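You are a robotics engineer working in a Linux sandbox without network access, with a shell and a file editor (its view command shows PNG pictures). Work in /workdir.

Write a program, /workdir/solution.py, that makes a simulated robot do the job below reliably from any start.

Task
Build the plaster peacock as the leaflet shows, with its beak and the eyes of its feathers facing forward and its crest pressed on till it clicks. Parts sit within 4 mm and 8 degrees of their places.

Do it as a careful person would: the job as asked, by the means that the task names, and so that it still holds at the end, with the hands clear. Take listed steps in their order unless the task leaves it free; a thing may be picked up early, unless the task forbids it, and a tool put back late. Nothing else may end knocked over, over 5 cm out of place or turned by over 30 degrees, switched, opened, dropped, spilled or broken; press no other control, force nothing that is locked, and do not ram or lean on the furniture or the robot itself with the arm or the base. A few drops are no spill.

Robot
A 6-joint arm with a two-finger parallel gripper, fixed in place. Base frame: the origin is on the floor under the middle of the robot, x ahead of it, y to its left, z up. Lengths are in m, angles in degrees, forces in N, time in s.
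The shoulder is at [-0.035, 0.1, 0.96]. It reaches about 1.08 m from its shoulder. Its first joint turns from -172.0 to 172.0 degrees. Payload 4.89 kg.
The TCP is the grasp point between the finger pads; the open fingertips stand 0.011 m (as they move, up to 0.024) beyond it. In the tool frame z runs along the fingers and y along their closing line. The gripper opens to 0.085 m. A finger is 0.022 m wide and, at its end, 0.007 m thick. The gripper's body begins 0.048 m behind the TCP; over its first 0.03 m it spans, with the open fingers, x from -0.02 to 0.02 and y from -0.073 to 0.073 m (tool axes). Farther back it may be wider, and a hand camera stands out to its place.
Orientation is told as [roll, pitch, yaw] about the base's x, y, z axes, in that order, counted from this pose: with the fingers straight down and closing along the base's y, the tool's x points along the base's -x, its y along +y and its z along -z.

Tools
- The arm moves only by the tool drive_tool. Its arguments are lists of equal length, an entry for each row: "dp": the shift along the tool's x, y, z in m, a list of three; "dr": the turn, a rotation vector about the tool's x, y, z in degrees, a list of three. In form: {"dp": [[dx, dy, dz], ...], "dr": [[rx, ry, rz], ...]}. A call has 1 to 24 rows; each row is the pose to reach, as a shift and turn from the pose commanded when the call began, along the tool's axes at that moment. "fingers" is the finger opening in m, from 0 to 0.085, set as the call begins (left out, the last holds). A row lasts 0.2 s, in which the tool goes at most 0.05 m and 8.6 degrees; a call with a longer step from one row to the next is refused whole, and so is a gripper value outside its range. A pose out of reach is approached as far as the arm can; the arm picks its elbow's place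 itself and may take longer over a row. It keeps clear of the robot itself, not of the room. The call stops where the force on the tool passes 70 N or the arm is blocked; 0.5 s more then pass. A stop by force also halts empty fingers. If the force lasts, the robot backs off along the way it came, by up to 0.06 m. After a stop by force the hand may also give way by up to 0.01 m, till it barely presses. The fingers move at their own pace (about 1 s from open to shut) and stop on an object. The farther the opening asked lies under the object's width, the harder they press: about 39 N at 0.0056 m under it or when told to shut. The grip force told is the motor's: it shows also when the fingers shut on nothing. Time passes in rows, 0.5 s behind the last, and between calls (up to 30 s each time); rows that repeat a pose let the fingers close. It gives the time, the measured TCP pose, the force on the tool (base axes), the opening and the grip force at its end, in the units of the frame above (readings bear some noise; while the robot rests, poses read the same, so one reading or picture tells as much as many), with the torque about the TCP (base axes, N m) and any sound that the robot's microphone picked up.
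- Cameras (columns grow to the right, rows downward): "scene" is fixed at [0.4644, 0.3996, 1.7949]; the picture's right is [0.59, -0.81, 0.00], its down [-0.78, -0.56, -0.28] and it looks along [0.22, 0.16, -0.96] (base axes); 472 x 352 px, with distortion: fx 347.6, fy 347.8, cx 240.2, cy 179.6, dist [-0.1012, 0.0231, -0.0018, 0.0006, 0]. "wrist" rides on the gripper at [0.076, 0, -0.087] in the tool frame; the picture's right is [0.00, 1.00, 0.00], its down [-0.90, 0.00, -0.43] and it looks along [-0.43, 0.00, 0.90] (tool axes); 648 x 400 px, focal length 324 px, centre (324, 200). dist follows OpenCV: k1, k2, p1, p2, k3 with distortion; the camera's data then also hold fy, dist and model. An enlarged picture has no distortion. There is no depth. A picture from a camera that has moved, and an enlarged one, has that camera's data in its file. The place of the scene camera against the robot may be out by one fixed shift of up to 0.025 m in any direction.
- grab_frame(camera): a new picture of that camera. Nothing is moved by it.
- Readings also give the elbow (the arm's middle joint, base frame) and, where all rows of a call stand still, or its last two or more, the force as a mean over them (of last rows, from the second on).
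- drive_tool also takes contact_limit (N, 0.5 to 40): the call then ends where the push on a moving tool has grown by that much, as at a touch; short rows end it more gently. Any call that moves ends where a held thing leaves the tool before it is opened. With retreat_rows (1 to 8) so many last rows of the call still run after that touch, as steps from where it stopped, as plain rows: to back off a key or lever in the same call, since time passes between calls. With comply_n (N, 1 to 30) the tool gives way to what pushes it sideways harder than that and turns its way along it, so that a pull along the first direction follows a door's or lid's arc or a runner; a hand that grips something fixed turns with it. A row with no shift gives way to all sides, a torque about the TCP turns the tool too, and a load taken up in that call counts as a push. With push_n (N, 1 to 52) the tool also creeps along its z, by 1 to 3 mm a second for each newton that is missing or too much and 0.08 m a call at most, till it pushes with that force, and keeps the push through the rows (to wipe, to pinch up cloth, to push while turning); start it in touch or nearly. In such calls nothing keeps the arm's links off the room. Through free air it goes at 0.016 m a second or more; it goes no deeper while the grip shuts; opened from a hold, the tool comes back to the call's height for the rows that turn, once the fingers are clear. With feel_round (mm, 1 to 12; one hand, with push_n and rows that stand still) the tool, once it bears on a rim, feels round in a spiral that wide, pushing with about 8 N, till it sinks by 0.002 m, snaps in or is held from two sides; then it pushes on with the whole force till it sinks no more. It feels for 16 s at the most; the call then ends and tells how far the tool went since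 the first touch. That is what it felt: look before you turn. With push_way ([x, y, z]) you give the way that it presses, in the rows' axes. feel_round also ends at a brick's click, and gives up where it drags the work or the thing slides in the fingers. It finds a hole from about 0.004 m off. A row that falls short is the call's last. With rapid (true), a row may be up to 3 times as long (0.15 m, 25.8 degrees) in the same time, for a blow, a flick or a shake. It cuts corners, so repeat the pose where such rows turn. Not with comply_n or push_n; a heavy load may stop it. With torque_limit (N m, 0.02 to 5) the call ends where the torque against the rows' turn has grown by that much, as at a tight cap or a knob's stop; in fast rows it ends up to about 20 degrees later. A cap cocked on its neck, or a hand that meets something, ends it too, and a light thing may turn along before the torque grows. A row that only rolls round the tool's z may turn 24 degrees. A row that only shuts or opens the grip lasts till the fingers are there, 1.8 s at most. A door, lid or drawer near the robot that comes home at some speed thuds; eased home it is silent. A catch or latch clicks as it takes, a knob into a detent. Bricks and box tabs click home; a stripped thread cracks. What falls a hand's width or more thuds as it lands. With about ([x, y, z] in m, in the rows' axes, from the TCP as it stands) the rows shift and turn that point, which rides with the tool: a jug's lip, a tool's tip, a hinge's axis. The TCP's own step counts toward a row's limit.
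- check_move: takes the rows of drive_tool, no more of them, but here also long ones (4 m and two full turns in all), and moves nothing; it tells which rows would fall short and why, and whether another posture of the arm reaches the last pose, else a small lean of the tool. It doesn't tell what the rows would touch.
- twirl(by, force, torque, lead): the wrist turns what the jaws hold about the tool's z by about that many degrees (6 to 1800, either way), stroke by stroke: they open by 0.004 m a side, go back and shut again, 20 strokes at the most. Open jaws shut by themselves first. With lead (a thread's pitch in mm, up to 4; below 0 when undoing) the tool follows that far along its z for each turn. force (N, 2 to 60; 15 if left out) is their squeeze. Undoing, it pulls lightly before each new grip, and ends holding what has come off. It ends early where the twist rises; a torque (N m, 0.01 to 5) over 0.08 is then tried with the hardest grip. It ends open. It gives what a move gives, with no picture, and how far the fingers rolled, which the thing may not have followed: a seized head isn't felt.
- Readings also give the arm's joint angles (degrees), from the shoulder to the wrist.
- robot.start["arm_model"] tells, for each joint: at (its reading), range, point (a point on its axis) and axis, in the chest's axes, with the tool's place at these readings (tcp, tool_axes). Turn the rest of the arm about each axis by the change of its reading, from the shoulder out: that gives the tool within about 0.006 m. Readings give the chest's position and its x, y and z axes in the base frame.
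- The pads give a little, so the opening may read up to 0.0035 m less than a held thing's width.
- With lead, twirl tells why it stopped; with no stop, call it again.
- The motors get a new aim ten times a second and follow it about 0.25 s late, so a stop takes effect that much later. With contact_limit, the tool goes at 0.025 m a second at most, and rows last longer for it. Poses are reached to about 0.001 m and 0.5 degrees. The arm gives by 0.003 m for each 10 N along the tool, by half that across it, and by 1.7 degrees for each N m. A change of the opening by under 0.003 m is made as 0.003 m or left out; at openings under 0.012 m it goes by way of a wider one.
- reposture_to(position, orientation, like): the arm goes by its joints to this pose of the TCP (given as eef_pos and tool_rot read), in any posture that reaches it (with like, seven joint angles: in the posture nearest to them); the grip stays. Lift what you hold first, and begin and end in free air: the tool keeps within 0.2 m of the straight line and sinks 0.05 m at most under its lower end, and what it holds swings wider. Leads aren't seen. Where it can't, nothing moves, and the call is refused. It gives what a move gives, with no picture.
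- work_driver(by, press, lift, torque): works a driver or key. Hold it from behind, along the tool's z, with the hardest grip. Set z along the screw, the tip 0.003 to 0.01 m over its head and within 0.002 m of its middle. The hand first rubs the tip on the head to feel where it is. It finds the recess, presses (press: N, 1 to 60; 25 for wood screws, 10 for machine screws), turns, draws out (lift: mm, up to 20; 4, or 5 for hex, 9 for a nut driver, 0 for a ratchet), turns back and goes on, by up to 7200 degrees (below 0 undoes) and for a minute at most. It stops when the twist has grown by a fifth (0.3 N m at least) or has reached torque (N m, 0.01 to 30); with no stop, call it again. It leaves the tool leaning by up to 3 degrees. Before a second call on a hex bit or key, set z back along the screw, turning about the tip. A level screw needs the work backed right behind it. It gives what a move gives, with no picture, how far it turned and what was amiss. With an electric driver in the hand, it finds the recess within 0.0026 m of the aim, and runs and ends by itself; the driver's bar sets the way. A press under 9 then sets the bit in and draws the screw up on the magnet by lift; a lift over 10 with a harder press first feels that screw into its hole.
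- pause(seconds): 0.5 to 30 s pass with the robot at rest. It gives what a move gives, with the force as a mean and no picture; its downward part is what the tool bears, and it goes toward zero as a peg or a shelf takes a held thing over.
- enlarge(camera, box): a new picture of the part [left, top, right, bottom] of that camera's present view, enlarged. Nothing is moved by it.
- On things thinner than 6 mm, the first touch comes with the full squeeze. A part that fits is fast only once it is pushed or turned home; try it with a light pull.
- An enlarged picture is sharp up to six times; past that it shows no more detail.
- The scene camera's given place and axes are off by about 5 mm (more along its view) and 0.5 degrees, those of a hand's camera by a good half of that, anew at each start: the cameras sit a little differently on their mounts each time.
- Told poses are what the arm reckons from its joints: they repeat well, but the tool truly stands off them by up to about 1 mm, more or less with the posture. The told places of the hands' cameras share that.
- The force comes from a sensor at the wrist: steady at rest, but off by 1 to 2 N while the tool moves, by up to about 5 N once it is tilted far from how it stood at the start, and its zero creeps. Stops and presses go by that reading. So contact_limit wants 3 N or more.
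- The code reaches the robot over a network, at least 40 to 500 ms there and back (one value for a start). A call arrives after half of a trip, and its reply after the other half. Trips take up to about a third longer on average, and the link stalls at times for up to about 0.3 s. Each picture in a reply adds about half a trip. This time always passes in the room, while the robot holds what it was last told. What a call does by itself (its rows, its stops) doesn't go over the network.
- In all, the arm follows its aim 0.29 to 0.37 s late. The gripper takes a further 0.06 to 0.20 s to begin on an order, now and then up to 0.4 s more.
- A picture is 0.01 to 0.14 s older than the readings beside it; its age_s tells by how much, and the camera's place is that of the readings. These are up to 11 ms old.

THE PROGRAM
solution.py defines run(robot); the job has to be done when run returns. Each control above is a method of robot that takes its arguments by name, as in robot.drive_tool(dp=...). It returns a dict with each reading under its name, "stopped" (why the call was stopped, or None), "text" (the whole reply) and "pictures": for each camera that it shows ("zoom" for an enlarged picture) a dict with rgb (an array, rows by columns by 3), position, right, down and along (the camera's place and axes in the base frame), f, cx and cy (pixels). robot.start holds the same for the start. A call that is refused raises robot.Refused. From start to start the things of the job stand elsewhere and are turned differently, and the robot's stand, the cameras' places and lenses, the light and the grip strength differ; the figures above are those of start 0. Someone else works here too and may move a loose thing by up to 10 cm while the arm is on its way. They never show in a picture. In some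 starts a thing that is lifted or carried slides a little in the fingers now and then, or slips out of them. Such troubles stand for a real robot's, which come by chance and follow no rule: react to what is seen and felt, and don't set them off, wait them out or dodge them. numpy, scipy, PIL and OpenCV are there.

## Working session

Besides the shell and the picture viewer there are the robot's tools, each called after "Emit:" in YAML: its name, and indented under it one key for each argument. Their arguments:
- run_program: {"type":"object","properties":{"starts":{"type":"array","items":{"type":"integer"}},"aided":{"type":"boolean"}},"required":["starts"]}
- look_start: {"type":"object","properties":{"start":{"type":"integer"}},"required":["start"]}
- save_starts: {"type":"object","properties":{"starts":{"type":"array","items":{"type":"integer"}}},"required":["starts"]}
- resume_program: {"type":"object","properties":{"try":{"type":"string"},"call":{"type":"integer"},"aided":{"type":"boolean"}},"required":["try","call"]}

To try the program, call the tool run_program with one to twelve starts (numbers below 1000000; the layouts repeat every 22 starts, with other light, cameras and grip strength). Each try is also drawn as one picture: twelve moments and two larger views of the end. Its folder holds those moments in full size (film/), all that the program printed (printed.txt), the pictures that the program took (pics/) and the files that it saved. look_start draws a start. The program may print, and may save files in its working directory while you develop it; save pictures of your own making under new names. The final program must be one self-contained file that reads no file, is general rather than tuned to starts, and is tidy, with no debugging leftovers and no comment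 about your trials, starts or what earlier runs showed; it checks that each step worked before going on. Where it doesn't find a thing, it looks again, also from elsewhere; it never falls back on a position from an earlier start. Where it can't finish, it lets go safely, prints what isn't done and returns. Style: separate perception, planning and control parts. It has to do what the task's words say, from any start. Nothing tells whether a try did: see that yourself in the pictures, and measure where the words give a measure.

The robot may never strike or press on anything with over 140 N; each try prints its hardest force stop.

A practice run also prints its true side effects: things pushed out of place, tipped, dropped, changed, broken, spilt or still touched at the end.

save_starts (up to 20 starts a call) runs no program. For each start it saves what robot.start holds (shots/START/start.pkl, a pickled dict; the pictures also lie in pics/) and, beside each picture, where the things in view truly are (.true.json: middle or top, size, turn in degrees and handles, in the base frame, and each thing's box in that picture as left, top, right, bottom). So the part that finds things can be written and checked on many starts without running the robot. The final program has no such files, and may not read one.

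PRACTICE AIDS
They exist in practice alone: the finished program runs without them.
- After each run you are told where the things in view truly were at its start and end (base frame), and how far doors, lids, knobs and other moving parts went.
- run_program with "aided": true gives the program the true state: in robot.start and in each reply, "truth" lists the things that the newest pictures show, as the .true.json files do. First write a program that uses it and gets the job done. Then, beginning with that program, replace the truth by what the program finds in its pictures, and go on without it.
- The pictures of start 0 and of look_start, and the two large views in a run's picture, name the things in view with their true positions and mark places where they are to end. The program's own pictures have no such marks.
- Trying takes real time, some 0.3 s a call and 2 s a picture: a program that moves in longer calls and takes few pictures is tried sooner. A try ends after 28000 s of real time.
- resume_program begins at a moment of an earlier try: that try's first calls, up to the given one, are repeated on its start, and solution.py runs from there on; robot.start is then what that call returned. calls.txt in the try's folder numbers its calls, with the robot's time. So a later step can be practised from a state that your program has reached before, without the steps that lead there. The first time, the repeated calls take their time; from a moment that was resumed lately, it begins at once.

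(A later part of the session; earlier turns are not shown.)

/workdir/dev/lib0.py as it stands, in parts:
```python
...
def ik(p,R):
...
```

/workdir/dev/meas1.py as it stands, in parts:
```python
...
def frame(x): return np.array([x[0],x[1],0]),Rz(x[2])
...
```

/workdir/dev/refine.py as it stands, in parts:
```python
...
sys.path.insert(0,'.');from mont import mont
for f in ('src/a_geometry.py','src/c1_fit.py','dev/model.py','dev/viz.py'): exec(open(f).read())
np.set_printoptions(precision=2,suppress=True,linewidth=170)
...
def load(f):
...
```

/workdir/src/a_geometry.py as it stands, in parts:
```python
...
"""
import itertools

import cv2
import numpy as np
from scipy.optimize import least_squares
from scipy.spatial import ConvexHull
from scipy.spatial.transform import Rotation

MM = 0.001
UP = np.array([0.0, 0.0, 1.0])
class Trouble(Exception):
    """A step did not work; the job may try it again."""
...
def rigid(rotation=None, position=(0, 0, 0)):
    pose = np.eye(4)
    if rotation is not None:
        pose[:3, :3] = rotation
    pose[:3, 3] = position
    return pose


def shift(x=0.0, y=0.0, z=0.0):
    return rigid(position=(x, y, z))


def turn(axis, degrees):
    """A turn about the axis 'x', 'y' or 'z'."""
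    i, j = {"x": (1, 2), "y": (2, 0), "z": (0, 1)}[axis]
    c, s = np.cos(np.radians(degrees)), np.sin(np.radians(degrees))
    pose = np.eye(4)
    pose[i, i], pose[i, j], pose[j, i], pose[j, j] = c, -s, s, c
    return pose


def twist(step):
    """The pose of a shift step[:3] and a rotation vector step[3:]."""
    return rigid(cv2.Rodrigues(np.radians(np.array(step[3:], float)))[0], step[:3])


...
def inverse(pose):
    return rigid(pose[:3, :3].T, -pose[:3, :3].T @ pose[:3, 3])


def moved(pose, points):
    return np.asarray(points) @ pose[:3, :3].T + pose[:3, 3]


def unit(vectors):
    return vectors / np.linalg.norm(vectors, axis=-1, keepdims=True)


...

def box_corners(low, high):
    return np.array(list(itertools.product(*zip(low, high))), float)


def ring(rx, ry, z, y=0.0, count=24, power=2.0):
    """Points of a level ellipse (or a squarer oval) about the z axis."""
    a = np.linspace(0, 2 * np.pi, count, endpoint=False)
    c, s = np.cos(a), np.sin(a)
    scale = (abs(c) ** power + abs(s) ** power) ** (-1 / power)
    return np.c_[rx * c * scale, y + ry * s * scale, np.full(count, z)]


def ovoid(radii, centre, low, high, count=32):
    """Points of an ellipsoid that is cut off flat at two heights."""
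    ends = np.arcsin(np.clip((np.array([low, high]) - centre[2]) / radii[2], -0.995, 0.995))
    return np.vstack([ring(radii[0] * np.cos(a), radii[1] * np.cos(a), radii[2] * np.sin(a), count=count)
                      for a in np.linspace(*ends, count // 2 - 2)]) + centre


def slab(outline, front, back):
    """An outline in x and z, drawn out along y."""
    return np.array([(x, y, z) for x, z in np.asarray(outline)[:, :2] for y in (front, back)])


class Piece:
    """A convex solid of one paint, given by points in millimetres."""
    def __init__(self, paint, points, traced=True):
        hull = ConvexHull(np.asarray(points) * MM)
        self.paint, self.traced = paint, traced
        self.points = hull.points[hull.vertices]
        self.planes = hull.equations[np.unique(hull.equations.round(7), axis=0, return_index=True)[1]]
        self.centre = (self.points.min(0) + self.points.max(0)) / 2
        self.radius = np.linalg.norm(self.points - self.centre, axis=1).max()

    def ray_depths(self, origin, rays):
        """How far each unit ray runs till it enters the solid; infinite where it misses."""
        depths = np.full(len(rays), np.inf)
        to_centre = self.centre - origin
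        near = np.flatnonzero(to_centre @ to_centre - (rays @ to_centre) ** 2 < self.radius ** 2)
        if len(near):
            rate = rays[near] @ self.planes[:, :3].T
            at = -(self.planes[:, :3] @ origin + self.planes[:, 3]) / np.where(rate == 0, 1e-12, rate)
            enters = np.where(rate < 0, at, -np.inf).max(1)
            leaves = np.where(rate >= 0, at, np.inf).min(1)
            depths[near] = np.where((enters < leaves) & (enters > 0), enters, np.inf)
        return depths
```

```bash
cd /workdir; cat shots/0/pics/000_wrist.json; echo; python - <<'E'
import pickle
T,log=pickle.load(open('data/0.pkl','rb'))
print({k:v for k,v in log[1][3].items() if k!='rgb'},log[1][1:3])
st=pickle.load(open('shots/0/start.pkl','rb'));print(st['arm_model']);print({k:v for k,v in st['pictures']['wrist'].items() if k!='rgb'})
E
cat runs/007_start3/printed.txt | head -20 | cut -c1-260
```

```text
{"position": [0.3124, 0.497, 1.1371], "right": [-0.0012, 1.0, 0.0002], "down": [0.9024, 0.0009, 0.4308], "along": [0.4308, 0.0007, -0.9024], "f": 323.6, "cx": 324.0, "cy": 200.0, "age_s": 0.02}
{'position': array([0.4505, 0.156 , 1.2695]), 'right': array([-0.7172,  0.6969, -0.0016]), 'down': array([0.5069, 0.5233, 0.685 ]), 'along': array([ 0.4782,  0.4904, -0.7285]), 'f': 487.6, 'cx': 324.0, 'cy': 301.4, 'age_s': 0.04} ([0.5189, 0.2265, 1.2103], [0.0, -17.8, 45.9])
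{'at': [43.48, 13.11, 0.0, 88.84, 101.97, 89.99, 43.39], 'range': [[-170.0, 170.0], [-95.0, 112.0], [0.0, 0.0], [2.0, 164.0], [-66.0, 273.0], [-170.0, 170.0], [-175.0, 175.0]], 'point': [[0.06, 0.0, 0.0], [-0.0349, 0.1001, 0.0], [-0.0349, 0.1001, 0.0], [0.1251, 0.0714, 0.4139], [0.4034, 0.3353, 0.3327], [0.3161, 0.4274, 0.3327], [0.3886, 0.4963, 0.2327]], 'axis': [[0.0, 0.0, 1.0], [-0.688, 0.7257, 0.0], [0.0, 0.0, 0.0], [-0.688, 0.7257, 0.0], [0.688, -0.7257, 0.0], [-0.7257, -0.688, -0.0002], [0.0, 0.0003, -1.0]], 'slides': [False, False, False, False, False, False, False], 'tcp': [0.3886, 0.4963, 0.0907], 'tool_axes': [[-1.0, -0.0016, 0.0], [-0.0016, 1.0, 0.0003], [0.0, 0.0003, -1.0]]}
{'position': array([0.3124, 0.497 , 1.1371]), 'right': array([-1.2e-03,  1.0e+00,  2.0e-04]), 'down': array([9.024e-01, 9.000e-04, 4.308e-01]), 'along': array([ 4.308e-01,  7.000e-04, -9.024e-01]), 'f': 323.6, 'cx': 324.0, 'cy': 200.0, 'age_s': 0.02}
arrive err [ 0.1  0.2 -0.4] rot [ 0.1  0.2 -0. ] F [0.3 0.  0. ] T [ 0.02 -0.08 -0.02] None 4.3 [0.703, 0.5102, 0.9524]
pause err [ 0.2 -0.  -0.2] rot [-0.   0.1  0. ] F [ 0.4 -0.  -0.3] T [ 0.03 -0.07 -0.02] None 5.3 [0.7028, 0.5101, 0.9522]
pause err [ 0.2 -0.  -0.2] rot [-0.   0.1  0. ] F [0.2 0.1 0. ] T [ 0.05 -0.06 -0.02] None 6.4 [0.7028, 0.5101, 0.9522]
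pause err [ 0.2 -0.  -0.2] rot [-0.   0.1  0. ] F [ 0.3  0.3 -0.2] T [ 0.07 -0.05 -0.02] None 7.5 [0.7028, 0.5101, 0.9522]
step 0 0.2 err [ 0.  -0.  -0.1] rot [-0.   0.1  0. ] F [ 0.1  0.  -0.2] T [ 0.05 -0.04 -0.02] None 8.4 [0.7028, 0.5101, 0.9521]
step 0 0.2 err [-0.2 -0.  -0.1] rot [-0.   0.1  0. ] F [ 0.3  0.1 -0.3] T [ 0.06 -0.06 -0.02] None 9.4 [0.7028, 0.5101, 0.9521]
step 0 0.2 err [-0.4 -0.  -0.1] rot [-0.   0.1  0. ] F [ 0.1 -0.1 -0.1] T [ 0.03 -0.03 -0.02] None 10.3 [0.7028, 0.5101, 0.9521]
step 0 0.2 err [-0.7  0.  -0.2] rot [-0.   0.1  0. ] F [ 0.2  0.1 -0.3] T [ 0.05 -0.05 -0.02] None 11.3 [0.7029, 0.5101, 0.9522]
step 0 -0.2 err [-0.4 -0.  -0.2] rot [-0.   0.1  0. ] F [ 0.2 -0.  -0.3] T [ 0.03 -0.05 -0.02] None 12.2 [0.7028, 0.5101, 0.9522]
step 0 -0.2 err [-0.2 -0.  -0.1] rot [-0.   0.1  0. ] F [ 0.4  0.2 -0.2] T [ 0.05 -0.08 -0.02] None 13.2 [0.7028, 0.5101, 0.9521]
step 0 -0.2 err [ 0.  -0.  -0.1] rot [-0.   0.1  0. ] F [ 0.3  0.  -0.2] T [ 0.04 -0.05 -0.02] None 14.1 [0.7028, 0.5101, 0.9521]
step 0 -0.2 err [ 0.1  0.  -0.2] rot [-0.   0.1  0. ] F [ 0.2 -0.  -0.4] T [ 0.01 -0.05 -0.02] None 15.0 [0.7029, 0.5101, 0.9522]
step 1 0.2 err [ 0.2 -0.2 -0.1] rot [-0.   0.1  0. ] F [ 0.1  0.2 -0.1] T [ 0.06 -0.04 -0.02] None 16.0 [0.7028, 0.5101, 0.9521]
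step 1 0.2 err [ 0.2 -0.4 -0.1] rot [-0.   0.1  0. ] F [ 0.3  0.  -0.2] T [ 0.06 -0.06 -0.02] None 16.9 [0.7028, 0.5101, 0.9521]
step 1 0.2 err [ 0.1 -0.2 -0.4] rot [-0.   0.1  0. ] F [ 0.2 -0.  -0.7] T [ 0.01 -0.05 -0.02] None 17.9 [0.7032, 0.5104, 0.9524]
step 1 0.2 err [ 0.2  0.1 -0.3] rot [-0.   0.1  0. ] F [0.2 0.1 0.1] T [ 0.03 -0.02 -0.01] None 18.8 [0.7034, 0.5108, 0.9523]
step 1 -0.2 err [ 0.2  0.3 -0.4] rot [-0.   0.1  0. ] F [0.  0.2 0.1] T [ 0.04 -0.   -0.02] None 19.8 [0.7034, 0.5108, 0.9524]
step 1 -0.2 err [ 0.2  0.5 -0.4] rot [-0.   0.1  0. ] F [ 0.1  0.  -0.1] T [ 0.01 -0.02 -0.01] None 20.7 [0.7034, 0.5108, 0.9524]
step 1 -0.2 err [ 0.1 -0.2 -0.1] rot [-0.   0.1  0. ] F [-0.3  0.2  0.2] T [ 0.03  0.03 -0.02] None 21.6 [0.7029, 0.5101, 0.9521]
step 1 -0.2 err [ 0.1  0.  -0.2] rot [-0.   0.1  0. ] F [-0.2  0.1 -0.1] T [ 0.01  0.01 -0.02] None 22.6 [0.7029, 0.5101, 0.9522]
```

```bash
cd /workdir; python - <<'E'
s=open('src/a_geometry.py').read()
s=s.replace('''import itertools

import cv2
import numpy as np
from scipy.optimize import least_squares
from scipy.spatial import ConvexHull
''','''import functools
import itertools
import math
from collections import namedtuple

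import cv2
import numpy as np
from scipy.optimize import least_squares
from scipy.sparse import coo_matrix
from scipy.sparse.csgraph import dijkstra
from scipy.spatial import ConvexHull, cKDTree
''')
s=s.replace('''def turn(axis, degrees):
    """A turn about the axis 'x', 'y' or 'z'."""
    i, j = {"x": (1, 2), "y": (2, 0), "z": (0, 1)}[axis]
    c, s = np.cos(np.radians(degrees)), np.sin(np.radians(degrees))
''','''def turn(axis, degrees):
    """A turn about the axis 'x', 'y' or 'z'."""
    i, j = {"x": (1, 2), "y": (2, 0), "z": (0, 1)}[axis]
    c, s = math.cos(math.radians(degrees)), math.sin(math.radians(degrees))
''')
s=s.replace('''def twist(step):''','''def standing(x, y, z, yaw):
    return shift(x, y, z) @ turn("z", yaw)


def twist(step):''')
s=s.replace('''def box_corners(low, high):''','''def onto(a, b):
    """The shortest turn that takes the direction a to the direction b."""
    return rigid(Rotation.align_vectors([b], [a])[0].as_matrix())


def thinned(points, spacing):
    return points[np.sort(np.unique(np.floor(points / spacing), axis=0, return_index=True)[1])]


def box_corners(low, high):''')
s=s.replace('''        self.points = hull.points[hull.vertices]
''','''        self.points, self.triangles = hull.points[hull.vertices], hull.points[hull.simplices]
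''')
s=s.replace('''    def ray_depths(self''','''    def surface(self, spacing):
        """Points that lie at most about `spacing` apart all over the solid."""
        a, b, c = self.triangles.transpose(1, 0, 2)
        areas = np.linalg.norm(np.cross(b - a, c - a), axis=1) / 2
        count, chance = int(8 * areas.sum() / spacing ** 2) + 1, np.random.default_rng(0)
        picks = self.triangles[chance.choice(len(areas), count, p=areas / areas.sum())]
        return (picks * chance.dirichlet((1, 1, 1), count)[:, :, None]).sum(1)

    def ray_depths(self''')
open('src/a_geometry.py','w').write(s)
E
cat > src/b_kit.py <<'E'


# ============================================================================
# The kit and the hand: shapes in millimetres, the front toward -y and z up
# ============================================================================

# Where pads can close on a thing: the middle, the closing line, how far beyond
# the TCP the middle may lie, and how much worse it is than the best way.
Pinch = namedtuple("Pinch", "middle line depths cost")


class Kind:
    """The shape of a thing, the paint that it is known by, and the ways to pinch it."""

    def __init__(self, name, paint, pieces, pinches=(), spacing=3 * MM, round_about_z=False, watched=None):
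        self.name, self.paint, self.pieces, self.pinches = name, paint, pieces, pinches
        self.spacing, self.round_about_z, self.watched = spacing, round_about_z, watched
        self.points = np.vstack([piece.points for piece in pieces])
        self.corners = box_corners(self.points.min(0), self.points.max(0))
        self.centre = self.corners.mean(0)
        self.radius = np.linalg.norm(self.points - self.centre, axis=1).max()

    @functools.cached_property
    def skin(self):
        surfaces = [piece.surface(self.spacing) for piece in self.pieces]
        return thinned(np.vstack([self.points] + surfaces), self.spacing)

    @functools.cached_property
    def painted_centre(self):
        return np.vstack([piece.surface(self.spacing) for piece in self.pieces if piece.paint == self.paint]).mean(0)

    @functools.cached_property
    def rests(self):
        """The poses in which it can lie on a table at height zero, upright first."""
        hull, weight = ConvexHull(self.points), self.painted_centre
        heights = -(hull.equations[:, :3] @ weight + hull.equations[:, 3])
        downs = [-UP] if self.name != "feather" else []
        for height, down in sorted(zip(heights, hull.equations[:, :3]), key=lambda facet: facet[0]):
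            overhang = (hull.equations[:, :3] @ (weight + height * down) + hull.equations[:, 3]).max()
            if overhang < 0.01 * MM and all(down @ other < 0.7 for other in downs):
                downs.append(down)
        return [shift(z=(self.points @ down).max()) @ onto(down, -UP) for down in downs]

    def spun(self, pose):
        """The poses that look the same as this one."""
        return [pose @ turn("z", a) for a in range(0, 360, 15)] if self.round_about_z else [pose]


class Thing:
    """Something on the table or in the hand; `seat` tells where it is plugged in, if it is."""

    def __init__(self, kind, pose):
        self.kind, self.pose, self.seat = kind, pose, None

    @property
    def middle(self):
        return moved(self.pose, self.kind.centre)

    def __str__(self):
        return f"{self.kind.paint} feather" if self.kind.name == "feather" else self.kind.name


FAN = shift(0, 42 * MM, 34 * MM)
FAN_RADIUS, SOCKET_STEP, SOCKET_DEPTH = 62, 20, 20 * MM
BLOCK_SOCKETS = [shift(x * MM, 0, 10 * MM) for x in (-90, -30, 30, 90)]


def make_plinth():
    def arc(radius, low, high, count):
        angles = np.radians(np.linspace(low, high, count))
        return np.c_[radius * np.cos(angles), 34 + radius * np.sin(angles)]

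    foot = np.r_[arc(FAN_RADIUS, 0, 22.5, 7), [(FAN_RADIUS, 24)]]
    pieces = [Piece("teal", np.r_[slab(arc(FAN_RADIUS, 22.5, 157.5, 37), 32, 52),
                                  slab(arc(FAN_RADIUS - 1, 22.5, 157.5, 37), 31, 53)]),
              Piece("teal", slab(np.r_[foot, foot * (-1, 1)], 31, 53), traced=False),
              Piece("white", np.vstack([ring(rx, ry, z, count=48, power=3.3) for rx, ry, z in
                                        ((105.5, 78, 0), (105.5, 78, 10), (102, 74.5, 24))]), traced=False),
              Piece("white", box_corners((-5, -23, 24), (5, -1, 33)), traced=False)]
    mouth = slab([(-4.3, FAN_RADIUS - 0.11), (0, FAN_RADIUS + 0.05), (4.3, FAN_RADIUS - 0.11)], -4.3, 4.3)
    for k in range(-3, 4):
        pieces.append(Piece("dark", moved(shift(0, 42, 34) @ turn("y", k * SOCKET_STEP), mouth)))
    for x, z in arc(54, 10, 170, 17):
        pieces.append(Piece("gold", slab(ring(2.75, 2.75, 0, z, 12) + (x, 0, 0), 30.6, 30.7)))
    pinches = [Pinch((0, 42, 80), (0, 1, 0), (0,), 0), Pinch((0, -12, 29), (1, 0, 0), (20,), 0.5)]
    return Kind("plinth", "teal", pieces, pinches, 5 * MM)


def make_feather(paint):
    half = [(4.5, 30), (17.5, 74), (19.1, 82), (20.4, 90), (20.15, 98), (17.7, 108), (11.7, 116), (3.6, 120)]
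    rim = [(side * x, z) for x, z in half for side in (-1, 1)]
    face = [(side * (x - 0.8), z - 0.8 * (z > 100)) for x, z in half for side in (-1, 1)]
    pieces = [Piece(paint, np.r_[slab(rim, -3.2, 3.2), slab(face, -4, 4)]),
              Piece(paint, box_corners((-4, -4, 0), (4, 4, 30)))]
    for shade, rx, rz, z, y in (("white", 14.5, 18, 94.7, -4.4), ("teal", 11.4, 14.4, 93.6, -4.5),
                                ("dark", 6.3, 7.7, 92.6, -4.65)):
        pieces.append(Piece(shade, slab(ring(rx, rz, 0, z), y - 0.02, y)))
    pinches = [Pinch((0, 0, 92), (0, 1, 0), (0,), 0), Pinch((0, 0, 104), (0, 1, 0), (0,), 0.1),
               Pinch((0, 0, 93), (1, 0, 0), (12, 20), 1)]
    return Kind("feather", paint, pieces, pinches, watched=(0, 0, 0))


def make_body():
    pieces = [Piece("blue", ovoid((24.7, 36.7, 27.35), (0, 0, 20.2), 0, 43)),
              Piece("dark", box_corners((-5.37, -16.37, 43), (5.37, -5.63, 43.03)))]
    for side, (x, y, z, ry, rz) in itertools.product((-1, 1), (
            (19.5, -0.4, 32.4, 19.3, 5.75), (21.8, 3.4, 26.3, 18.4, 5.5), (22.1, 7.8, 19.9, 16.4, 5))):
        pieces.append(Piece("green", ovoid((3.4, ry, rz), (side * x, y, z), 0, 43, 16), traced=False))
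    pinches = [Pinch((0, 0, 22), (turn("z", yaw) @ turn("y", roll))[:3, 0], (6,), (abs(yaw) + abs(roll)) / 20)
               for yaw in (0, -15, 15) for roll in (0, -15, 15)]
    return Kind("body", "blue", pieces, pinches + [Pinch((0, 0, 21), (0, 1, 0), (3,), 2.5)])


def make_neck():
    rings = [ring(r, r, z, y, 16) for z, r, y in ((17.6, 9.25, 0), (26, 10.6, -0.2), (36, 9.55, -3.1),
                                                  (46, 8.05, -3), (56, 7.1, -0.45), (68, 6.75, 2.3))]
    pieces = [Piece("blue", np.r_[lower, upper]) for lower, upper in zip(rings, rings[1:])]
    pieces += [Piece("blue", ovoid((8.85, 11.35, 9.5), (0, -0.95, 74.2), 0, 81.2, 24)),
               Piece("white", box_corners((-4.9, -4.9, 0), (4.9, 4.9, 17.6))),
               Piece("white", np.vstack([ring(r, r, z, count=12) for r, z in ((3, 81.2), (3, 87.5), (2, 88.5))])),
               Piece("yellow", np.r_[slab(ring(3.75, 3.75, 0, 73.3, 12), -11, -11),
                                     slab(ring(0.5, 0.5, 0, 70.8, 6), -22.5, -22.5)])]
    pinches = [Pinch((0, -1, 74), (1, 0, 0), (0, 10), 0)]
    pinches += [Pinch((0, -1, 29), turn("z", roll)[:3, 0], (8, 15), 0.6) for roll in range(0, 180, 15)]
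    return Kind("neck", "blue", pieces, pinches, 2 * MM, watched=(0, 0, 0))


def make_crest():
    pieces = [Piece("gold", np.r_[ring(6.9, 6.9, 0), ring(6.9, 6.9, 7.7)]),
              Piece("gold", np.r_[ring(6.9, 6.9, 7.7), ring(8.95, 8.95, 16), ring(7.1, 7.1, 19)])]
    return Kind("crest", "gold", pieces, [Pinch((0, 0, 14), (1, 0, 0), (12, 17), 0)], 2 * MM, round_about_z=True)


def make_block():
    pieces = [Piece("wood", box_corners((-120, -35, 29.9), (120, 35, 30))),
              Piece("side", box_corners((-120, -35, 0), (120, 35, 29.9)), traced=False)]
    for x in (socket[0, 3] / MM for socket in BLOCK_SOCKETS):
        pieces.append(Piece("dark", box_corners((x - 4.5, -4.5, 30), (x + 4.5, 4.5, 30.03))))
    return Kind("block", "wood", pieces, spacing=6 * MM)


def make_leaflet():
    board = [(x, y + thickness, z) for x in (-210, 210) for y, z in ((0, 0), (135, 265)) for thickness in (0, 3)]
    stand = box_corners((-210, 3, 0), (210, 193, 3))
    return Kind("leaflet", "white", [Piece("white", board), Piece("white", stand, traced=False)], spacing=10 * MM)


PLINTH, BODY, NECK, CREST = make_plinth(), make_body(), make_neck(), make_crest()
BLOCK, LEAFLET = make_block(), make_leaflet()
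GREEN, YELLOW, PINK, PURPLE = (make_feather(paint) for paint in ("green", "yellow", "pink", "purple"))


def fan_socket(number):
    return FAN @ turn("y", number * SOCKET_STEP) @ shift(z=FAN_RADIUS * MM - SOCKET_DEPTH)


# A step of the leaflet: what goes on what, where, and how far it slides in.
Step = namedtuple("Step", "kind host places depth")
STEPS = [Step(GREEN, PLINTH, [fan_socket(-3), fan_socket(3)], SOCKET_DEPTH),
         Step(YELLOW, PLINTH, [fan_socket(-2), fan_socket(2)], SOCKET_DEPTH),
         Step(PINK, PLINTH, [fan_socket(-1), fan_socket(1)], SOCKET_DEPTH),
         Step(PURPLE, PLINTH, [fan_socket(0)], SOCKET_DEPTH),
         Step(BODY, PLINTH, [shift(0, -12 * MM, 24 * MM)], 9 * MM),
         Step(NECK, BODY, [shift(0, -11 * MM, 25.4 * MM)], 17.6 * MM),
         Step(CREST, NECK, [shift(z=81.2 * MM)], 7.3 * MM)]


class Seat(namedtuple("Seat", "host place depth")):
    """A place on a host where a part is plugged in along its own z."""

    __eq__ = object.__eq__
    __hash__ = object.__hash__

    @property
    def pose(self):
        return self.host.pose @ self.place


WIDEST = 85 * MM
CAMERA = rigid((turn("y", -25.52) @ turn("z", 90))[:3, :3], (76 * MM, 0, -87 * MM))


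def fingertip(opening):
    """How far the fingertips stand beyond the TCP."""
    return 24 * MM - 0.93 * (57 * MM - math.sqrt((57 * MM) ** 2 - (opening / 2 - 5 * MM) ** 2))


@functools.lru_cache(maxsize=None)
def hand_boxes(opening):
    """The low and high corners of boxes round the hand in the tool frame, the two pads first."""
    half, tip = opening / 2 / MM, fingertip(opening) / MM
    fingers = [((-11, half, tip - 38), (11, half + 8, tip)),
               ((-14, half + 4, tip - 46), (14, half + 16, tip - 22)),
               ((-20, half + 2, tip - 72), (20, min(half + 35, 75), tip - 42))]
    boxes = [box for (x0, y0, z0), (x1, y1, z1) in fingers
             for box in (((x0, y0, z0), (x1, y1, z1)), ((x0, -y1, z0), (x1, -y0, z1)))]
    boxes += [((-20, -73, -82), (20, 73, -47)), ((-38, -46, -142), (38, 46, -64)), ((-65, -25, -136), (-37, 25, -84)),
              ((57, -23, -111), (106, 23, -64)), ((30, -23, -126), (70, 23, -90)), ((-47, -47, -200), (47, 47, -142))]
    return np.array(boxes).transpose(1, 0, 2) * MM


@functools.lru_cache(maxsize=None)
def hand_kind(opening):
    """The parts of the hand that its camera can see."""
    low, high = hand_boxes(opening)[:, :8] / MM
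    return Kind("hand", "hand", [Piece("hand", box_corners(a, b)) for a, b in zip(low, high)])
E
cat > dev/load.py <<'E'
import glob,pickle,sys,time,os
for _f in sorted(glob.glob('/workdir/src/*.py')): exec(compile(open(_f).read(),_f,'exec'))
np.set_printoptions(precision=2,suppress=True,linewidth=170)
sys.path.insert(0,'/workdir');from mont import mont
SC=np.array([1e3]*3+[1]*3)
E
python - <<'E'
import time;t=time.time()
exec(open('/workdir/dev/load.py').read())
print(time.time()-t)
for k in (PLINTH,BODY,NECK,CREST,BLOCK,LEAFLET,GREEN):
    print(k.name,len(k.skin),[len(p.planes) for p in k.pieces][:8])
for k in (BODY,NECK,CREST,GREEN):
    print(k.name,k.painted_centre*1e3);print(np.array([np.r_[-r[2,:3],moved(r,k.painted_centre)[2]*1e3] for r in k.rests]))
print(CAMERA)
E
```

```text
0.44747352600097656
plinth 3781 [113, 18, 146, 6, 5, 5, 5, 5]
body 1744 [418, 6, 82, 82, 82, 82, 82, 82]
neck 1825 [18, 18, 18, 18, 18, 218, 6, 26]
crest 392 [26, 50]
block 1817 [6, 6, 6, 6, 6, 6]
leaflet 2554 [6, 6]
feather 932 [52, 6, 26, 26, 26]
body [-0.04 -0.33 20.65]
[[-0.   -0.   -1.   20.65]
 [-0.    0.    1.   22.38]
 [-0.99 -0.11 -0.06 24.76]
 [ 0.99 -0.11 -0.06 24.84]
 [-0.64  0.77 -0.   32.43]
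 [ 0.64  0.77 -0.   32.48]]
neck [ 0.   -1.09 45.71]
[[-0.   -0.   -1.   45.71]
 [ 0.98 -0.2   0.03  9.69]
 [-0.98 -0.2   0.03  9.69]
 [ 0.56  0.83  0.01 10.97]
 [-0.56  0.83  0.01 10.97]
 [-0.   -0.97 -0.24 14.79]
 [ 0.   -0.    1.   42.79]]
crest [-0.03 -0.02  9.66]
[[-0.   -0.   -1.    9.66]
 [-0.79 -0.6  -0.13  7.97]
 [-0.92  0.38 -0.13  7.99]
 [ 0.13 -0.98 -0.13  7.99]
 [-0.13  0.98 -0.13  8.02]
 [ 0.92 -0.38 -0.13  8.02]
 [ 0.79  0.6  -0.13  8.04]
 [ 0.   -0.    1.    9.34]]
feather [ 0.09  0.01 70.24]
[[-0.    1.   -0.    3.99]
 [-0.   -1.   -0.01  4.57]
 [ 0.98 -0.   -0.18 16.57]
 [-0.98 -0.   -0.18 16.74]
 [ 0.   -0.    1.   49.76]
 [-0.   -0.   -1.   70.24]]
[[ 0.   -0.9  -0.43  0.08]
 [ 1.    0.    0.    0.  ]
 [ 0.   -0.43  0.9  -0.09]
 [ 0.    0.    0.    1.  ]]
```

```bash
cd /workdir; python - <<'E'
s=open('src/b_kit.py').read()
s=s.replace('''# Where pads can close on a thing: the middle, the closing line, how far beyond
# the TCP the middle may lie, and how much worse it is than the best way.
Pinch = namedtuple("Pinch", "middle line depths cost")''','''# Where the pads can close on a thing: the middle, the closing line, the spots (tool x
# and z) where the middle may lie on the pads, and how much worse it is than the best way.
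Pinch = namedtuple("Pinch", "middle line spots cost")''')
s=s.replace('''    """The shape of a thing, the paint that it is known by, and the ways to pinch it."""

    def __init__(self, name, paint, pieces, pinches=(), spacing=3 * MM, round_about_z=False, watched=None):
        self.name, self.paint, self.pieces, self.pinches = name, paint, pieces, pinches
        self.spacing, self.round_about_z, self.watched = spacing, round_about_z, watched
''','''    """The shape of a thing, the paint that it is known by, and the ways to pinch it.

    `foot` is its height over the table when it stands; `pegged` says that it ends in a peg.
    """

    def __init__(self, name, paint, pieces, pinches=(), spacing=3 * MM, foot=0.0, pegged=False, turned=False):
        self.name, self.paint, self.pieces, self.pinches = name, paint, pieces, pinches
        self.spacing, self.foot, self.pegged, self.turned = spacing, foot, pegged, turned
''')
a=s.index('        """The poses in which it can lie');b=s.index('class Thing')
s=s[:a]+'''        """The poses in which it can rest on a table at height zero, upright first."""
        facets, weight = ConvexHull(self.points).equations, self.painted_centre
        heights = -(facets[:, :3] @ weight + facets[:, 3])
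        downs = [-UP]
        for index in np.argsort(heights)[:(heights < 1.3 * heights.min()).sum()]:
            down = facets[index, :3]
            overhang = (facets[:, :3] @ (weight + heights[index] * down) + facets[:, 3]).max()
            known = any(abs(down[2] - other[2]) < 0.3 if self.turned else down @ other > 0.7 for other in downs)
            if overhang < 0.01 * MM and not known:
                downs.append(down)
        return [shift(z=self.foot)] + [self.laid(onto(down, -UP), 0.0) for down in downs[1:]]

    def laid(self, pose, level):
        """The pose raised or lowered till the thing touches a table."""
        return shift(z=level - moved(pose, self.points)[:, 2].min()) @ pose

    def spun(self, pose):
        """The poses that look the same as this one."""
        return [pose @ turn("z", angle) for angle in range(0, 360, 15)] if self.turned else [pose]


'''+s[b:]
s=s.replace('pinches = [Pinch((0, 42, 80), (0, 1, 0), (0,), 0), Pinch((0, -12, 29), (1, 0, 0), (20,), 0.5)]','pinches = [Pinch((0, 42, 80), (0, 1, 0), [(0, 0)], 0), Pinch((0, -12, 29), (1, 0, 0), [(0, 21), (6, 21.5)], 1)]')
s=s.replace('''    pinches = [Pinch((0, 0, 92), (0, 1, 0), (0,), 0), Pinch((0, 0, 104), (0, 1, 0), (0,), 0.1),
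               Pinch((0, 0, 93), (1, 0, 0), (12, 20), 1)]
    return Kind("feather", paint, pieces, pinches, watched=(0, 0, 0))''','''    pinches = [Pinch((0, 0, 94), (0, 1, 0), [(0, 0), (0, 12)], 0),
               Pinch((0, 0, 93), (1, 0, 0), [(0, 20), (9.3, 20.3), (-9.3, 20.3)], 2)]
    return Kind("feather", paint, pieces, pinches, foot=10 * MM, pegged=True)''')
s=s.replace('''[:3, 0], (6,), (abs(yaw) + abs(roll)) / 20)''','''[:3, 0], [(0, 6)], np.hypot(yaw, roll) / 15)''')
s=s.replace("Pinch((0, 0, 21), (0, 1, 0), (3,), 2.5)","Pinch((0, 0, 21), (0, 1, 0), [(0, 3)], 3)")
s=s.replace("Pinch((0, -1, 74), (1, 0, 0), (0, 10), 0)","Pinch((0, -1, 74), (1, 0, 0), [(0, 4), (0, 14)], 0)")
s=s.replace('''[:3, 0], (8, 15), 0.6) for roll in range(0, 180, 15)]
    return Kind("neck", "blue", pieces, pinches, 2 * MM, watched=(0, 0, 0))''','''[:3, 0], [(0, 16), (5, 18), (-5, 18)], 1)
                for roll in range(0, 180, 15)]
    return Kind("neck", "blue", pieces, pinches, pegged=True)''')
s=s.replace('''    return Kind("crest", "gold", pieces, [Pinch((0, 0, 14), (1, 0, 0), (12, 17), 0)], 2 * MM, round_about_z=True)''','''    pinches = [Pinch((0, 0, 14), (1, 0, 0), [(0, 13), (0, 17), (7, 20), (-7, 20)], 0)]
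    return Kind("crest", "gold", pieces, pinches, turned=True)''')
a=s.index('class Seat(');b=s.index('WIDEST =')
s=s[:a]+'''class Seat:
    """A place on a host where a part is plugged in along its own z."""

    def __init__(self, host, place, depth):
        self.host, self.place, self.depth = host, place, depth

    @property
    def pose(self):
        return self.host.pose @ self.place


'''+s[b:]
open('src/b_kit.py','w').write(s)
E
cat > src/d1_motion.py <<'E'


# ============================================================================
# Planning: the arm's joints, clearances and paths
# ============================================================================

SHOULDER = np.array([0.06, 0.0, 0.96])
UPPER_ARM, FOREARM, SIDE_STEP, WRIST, TOOL = 0.425, 0.392, 0.134, 0.1, 0.242
FLANGE = rigid([[-1, 0, 0], [0, 0, 1], [0, 1, 0]])
JOINT_RANGES = np.array([(-165, -90, 16, -60, 25, -171), (165, 107, 150, 265, 155, 171)])
AMPLE = 20 * MM


def joints_for(tool, slack=0.0):
    """The joint angles, elbow up, that put the tool there; None where it is out of reach."""
    wrist = tool[:3, 3] - TOOL * tool[:3, 2] - SHOULDER
    span = math.hypot(wrist[0], wrist[1])
    if span < 1.5 * SIDE_STEP:
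        return None
    pan = math.degrees(math.atan2(wrist[1], wrist[0]) - math.asin(SIDE_STEP / span))
    back = turn("z", -pan)[:3, :3]
    axes, wrist = back @ tool[:3, :3], back @ wrist
    pitch, swing = math.atan2(-axes[0, 2], -axes[2, 2]), math.acos(min(max(axes[1, 2], -1), 1))
    out, up = wrist[0] - WRIST * math.cos(pitch), wrist[2] + WRIST * math.sin(pitch)
    cosine = (out ** 2 + up ** 2 - UPPER_ARM ** 2 - FOREARM ** 2) / (2 * UPPER_ARM * FOREARM)
    if abs(cosine) > 1:
        return None
    elbow = math.acos(cosine)
    lift = math.atan2(out, up) - math.atan2(FOREARM * math.sin(elbow), UPPER_ARM + FOREARM * cosine)
    side = np.array([math.cos(pitch), 0, -math.sin(pitch)]) @ axes
    joints = np.r_[pan, np.degrees([lift, elbow, lift + elbow - pitch, swing, math.atan2(side[1], -side[0])])]
    return joints if ((joints > JOINT_RANGES[0] - slack) & (joints < JOINT_RANGES[1] + slack)).all() else None


def arm_line(joints):
    """Points along the middle of the arm, from the shoulder to the wrist."""
    lift, fore, pitch = np.radians([joints[1], joints[1] + joints[2], joints[1] + joints[2] - joints[3]])
    links = [(0, 0, 0), (UPPER_ARM * np.sin(lift), 0, UPPER_ARM * np.cos(lift)),
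             (FOREARM * np.sin(fore), 0, FOREARM * np.cos(fore)), (0, SIDE_STEP, 0),
             (WRIST * np.cos(pitch), 0, -WRIST * np.sin(pitch))]
    return SHOULDER + moved(turn("z", joints[0]), np.cumsum(links, axis=0))


def tool_at(joints):
    return (rigid(position=arm_line(joints)[-1]) @ turn("z", joints[0]) @ turn("y", joints[1] + joints[2] - joints[3])
            @ turn("x", -joints[4]) @ turn("y", joints[5]) @ FLANGE @ shift(z=TOOL))


def box_distances(points, boxes):
    """From each point to the nearest of the boxes."""
    outside = np.maximum(np.maximum(boxes[0] - points[:, None], points[:, None] - boxes[1]), 0)
    return np.sqrt(np.einsum("ijk,ijk->ij", outside, outside).min(1))


class Room:
    """The table and the things on it, for telling how far the arm keeps off them (AMPLE at most)."""

    CELL = 24 * MM

    def __init__(self, things, level):
        self.level = level
        self.points = np.vstack([[(0, 0, -1)]] + [moved(thing.pose, thing.kind.skin) for thing in things])
        grid = np.floor(self.points / self.CELL)
        _, first, self.cell_of = np.unique(grid @ (1e6, 1e3, 1), return_index=True, return_inverse=True)
        self.cells = (grid[first] + 0.5) * self.CELL

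    @functools.cached_property
    def tree(self):
        return cKDTree(self.points)

    def round_hand(self, tool, opening):
        boxes, back = hand_boxes(round(opening, 3)), inverse(tool)
        lowest = moved(tool, boxes.mean(0))[:, 2] - (boxes[1] - boxes[0]) @ abs(tool[2, :3]) / 2 - self.level
        lowest[:2] = 2 * lowest[:2] + 2 * MM
        cells = moved(back, self.cells)
        close = np.linalg.norm(cells - (0.01, 0, -0.08), axis=1) < 0.19
        close[close] = box_distances(cells[close], boxes) < AMPLE + self.CELL * 0.87
        return box_distances(moved(back, self.points[close[self.cell_of]]), boxes).min(initial=min(AMPLE, *lowest))

    def round_arm(self, tool, joints):
        line = np.r_[arm_line(joints)[1:], moved(tool, [(0, 0, -0.2)])]
        links, offsets = np.diff(line, axis=0), self.cells[:, None] - line[:-1]
        shares = np.clip((offsets * links).sum(2) / (links * links).sum(1), 0, 1)
        nearest = np.linalg.norm(offsets - shares[..., None] * links, axis=2).min()
        return min(nearest - self.CELL / 2, line[:, 2].min() - self.level) - 0.068

    def round_thing(self, kind, pose):
        """Leaves the table out."""
        return min(AMPLE, self.tree.query(moved(pose, kind.skin), distance_upper_bound=AMPLE)[0].min())

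    def round_robot(self, joints, opening, load=None):
        """`load` is the kind of a held thing and its pose in the tool frame."""
        tool = tool_at(joints)
        free = min(self.round_hand(tool, opening), self.round_arm(tool, joints))
        if load and free > 0:
            kind, pose = load[0], tool @ load[1]
            free = min(free, self.round_thing(kind, pose), moved(pose, kind.points)[:, 2].min() - self.level)
        return free


def joint_rows(start, end, stride):
    """Joint angles on the straight way between two postures; the tool moves `stride` at most from each to the next."""
    tools = [tool_at(joints) for joints in np.linspace(start, end, 7)]
    longest = max(max(far, angle * 0.0054) for far, angle in map(gap, tools, tools[1:]))
    return np.linspace(start, end, int(6.3 * longest / stride) + 2)[1:]


def raised(tool, height):
    """The posture with the tool that much higher, drawn in toward the shoulder as far as need be."""
    inward = unit((SHOULDER - tool[:3, 3]) * (1, 1, 0))
    postures = (joints_for(rigid(position=UP * height + inward * draw) @ tool, 5) for draw in np.arange(0, 0.3, 0.02))
    return next((joints for joints in postures if joints is not None), None)


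def plan_path(room, start, goal, opening, load=None):
    """The postures to pass on the way between two poses of the tool, the goal's last."""
    ends = [joints_for(start, 12), joints_for(goal, 3)]
    if ends[0] is None or ends[1] is None:
        raise Trouble("a pose is out of reach")
    tight = [(tool[:3, 3], room.round_robot(joints, opening, load)) for tool, joints in zip((start, goal), ends)]

    def clear(a, b):
        for joints in joint_rows(a, b, 14 * MM):
            at = tool_at(joints)[:3, 3]
            need = min(AMPLE - MM, *(0.7 * free + 0.1 * np.linalg.norm(at - end) - MM for end, free in tight))
            if room.round_robot(joints, opening, load) < need:
                return False
        return True

    if clear(*ends):
        return ends[1:]
    heights = (0.0, 0.04, 0.08, 0.13, 0.2, 0.3)
    ups = [[(height, joints) for height in heights if (joints := raised(tool, height)) is not None
            and clear(end, joints)] for tool, end in zip((start, goal), ends)]
    for (_, a), (_, b) in sorted(itertools.product(*ups), key=lambda pair: pair[0][0] + pair[1][0]):
        if clear(a, b):
            return [a, b, ends[1]]
    for (_, a), (_, b) in itertools.product(ups[0][-1:], ups[1][-1:]):
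        above = [np.r_[joints[0], -5, 90, 85, 90, joints[5]] for joints in (a, b)]
        if clear(a, above[0]) and clear(*above) and clear(above[1], b):
            return [a, *above, b, ends[1]]
    raise Trouble("no free path")


def view_pose(target, distance, bearing, tilt, roll=0.0):
    """The tool pose whose camera looks at the target along a bearing, `tilt` degrees from straight down."""
    camera = standing(*target, bearing) @ turn("y", 180 - tilt) @ turn("z", 90 + roll) @ shift(z=-distance)
    return camera @ inverse(CAMERA)
E
python - <<'E'
exec(open('/workdir/dev/load.py').read())
import sys;sys.path.insert(0,'/workdir/dev');import lib0
rng=np.random.default_rng(0)
for i in range(4):
    q=rng.uniform([-90,-20,30,20,40,-160],[90,50,120,160,140,160]);T=tool_at(q)
    print(q,joints_for(T)-q,lib0.ik(T[:3,3],T[:3,:3])-q)
print(view_pose([.5,.5,.74],.3,40,30,20)[:3]-np.c_[lib0.view_pose([.5,.5,.74],.3,40,30,20)[::-1]])
for k in (BODY,NECK,CREST,GREEN):
    print(k.name,len(k.skin),np.array([np.r_[-r[2,:3],moved(r,k.painted_centre)[2]*1e3] for r in k.rests]))
E
```

```text
[ 24.65  -1.11  33.69  22.31 121.33 132.08] [ 0. -0.  0. -0.  0.  0.] [ 0. -0.  0. -0.  0.  0.]
[  19.19   31.06   78.93  150.91  121.59 -159.12] [ 0.  0. -0.  0.  0.  0.] [ 0.  0. -0. -0.  0.  0.]
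[ 64.33 -17.65  95.67  44.59 126.32  13.27] [ 0. -0.  0.  0.  0. -0.] [ 0. -0.  0.  0.  0. -0.]
[-36.05   9.59  32.55  37.4  107.06  47.1 ] [0. 0. 0. 0. 0. 0.] [ 0. -0.  0.  0.  0.  0.]
[[ 0.  0.  0. -0.]
 [ 0.  0.  0.  0.]
 [ 0.  0. -0.  0.]]
body 1744 [[-0.   -0.   -1.   20.65]
 [-0.    0.    1.   22.38]
 [-0.99 -0.11 -0.06 24.76]
 [ 0.99 -0.11 -0.06 24.84]]
neck 753 [[-0.   -0.   -1.   45.68]
 [ 0.98 -0.2   0.03  9.58]
 [-0.98 -0.2   0.03  9.77]
 [ 0.56  0.83  0.01 10.97]
 [-0.56  0.83  0.01 11.08]]
crest 169 [[-0.   -0.   -1.    9.7 ]
 [-0.38  0.92 -0.13  7.88]
 [ 0.   -0.    1.    9.3 ]]
feather 932 [[-0.   -0.   -1.   80.24]
 [-0.    1.   -0.    3.99]
 [-0.   -1.   -0.01  4.57]]
```

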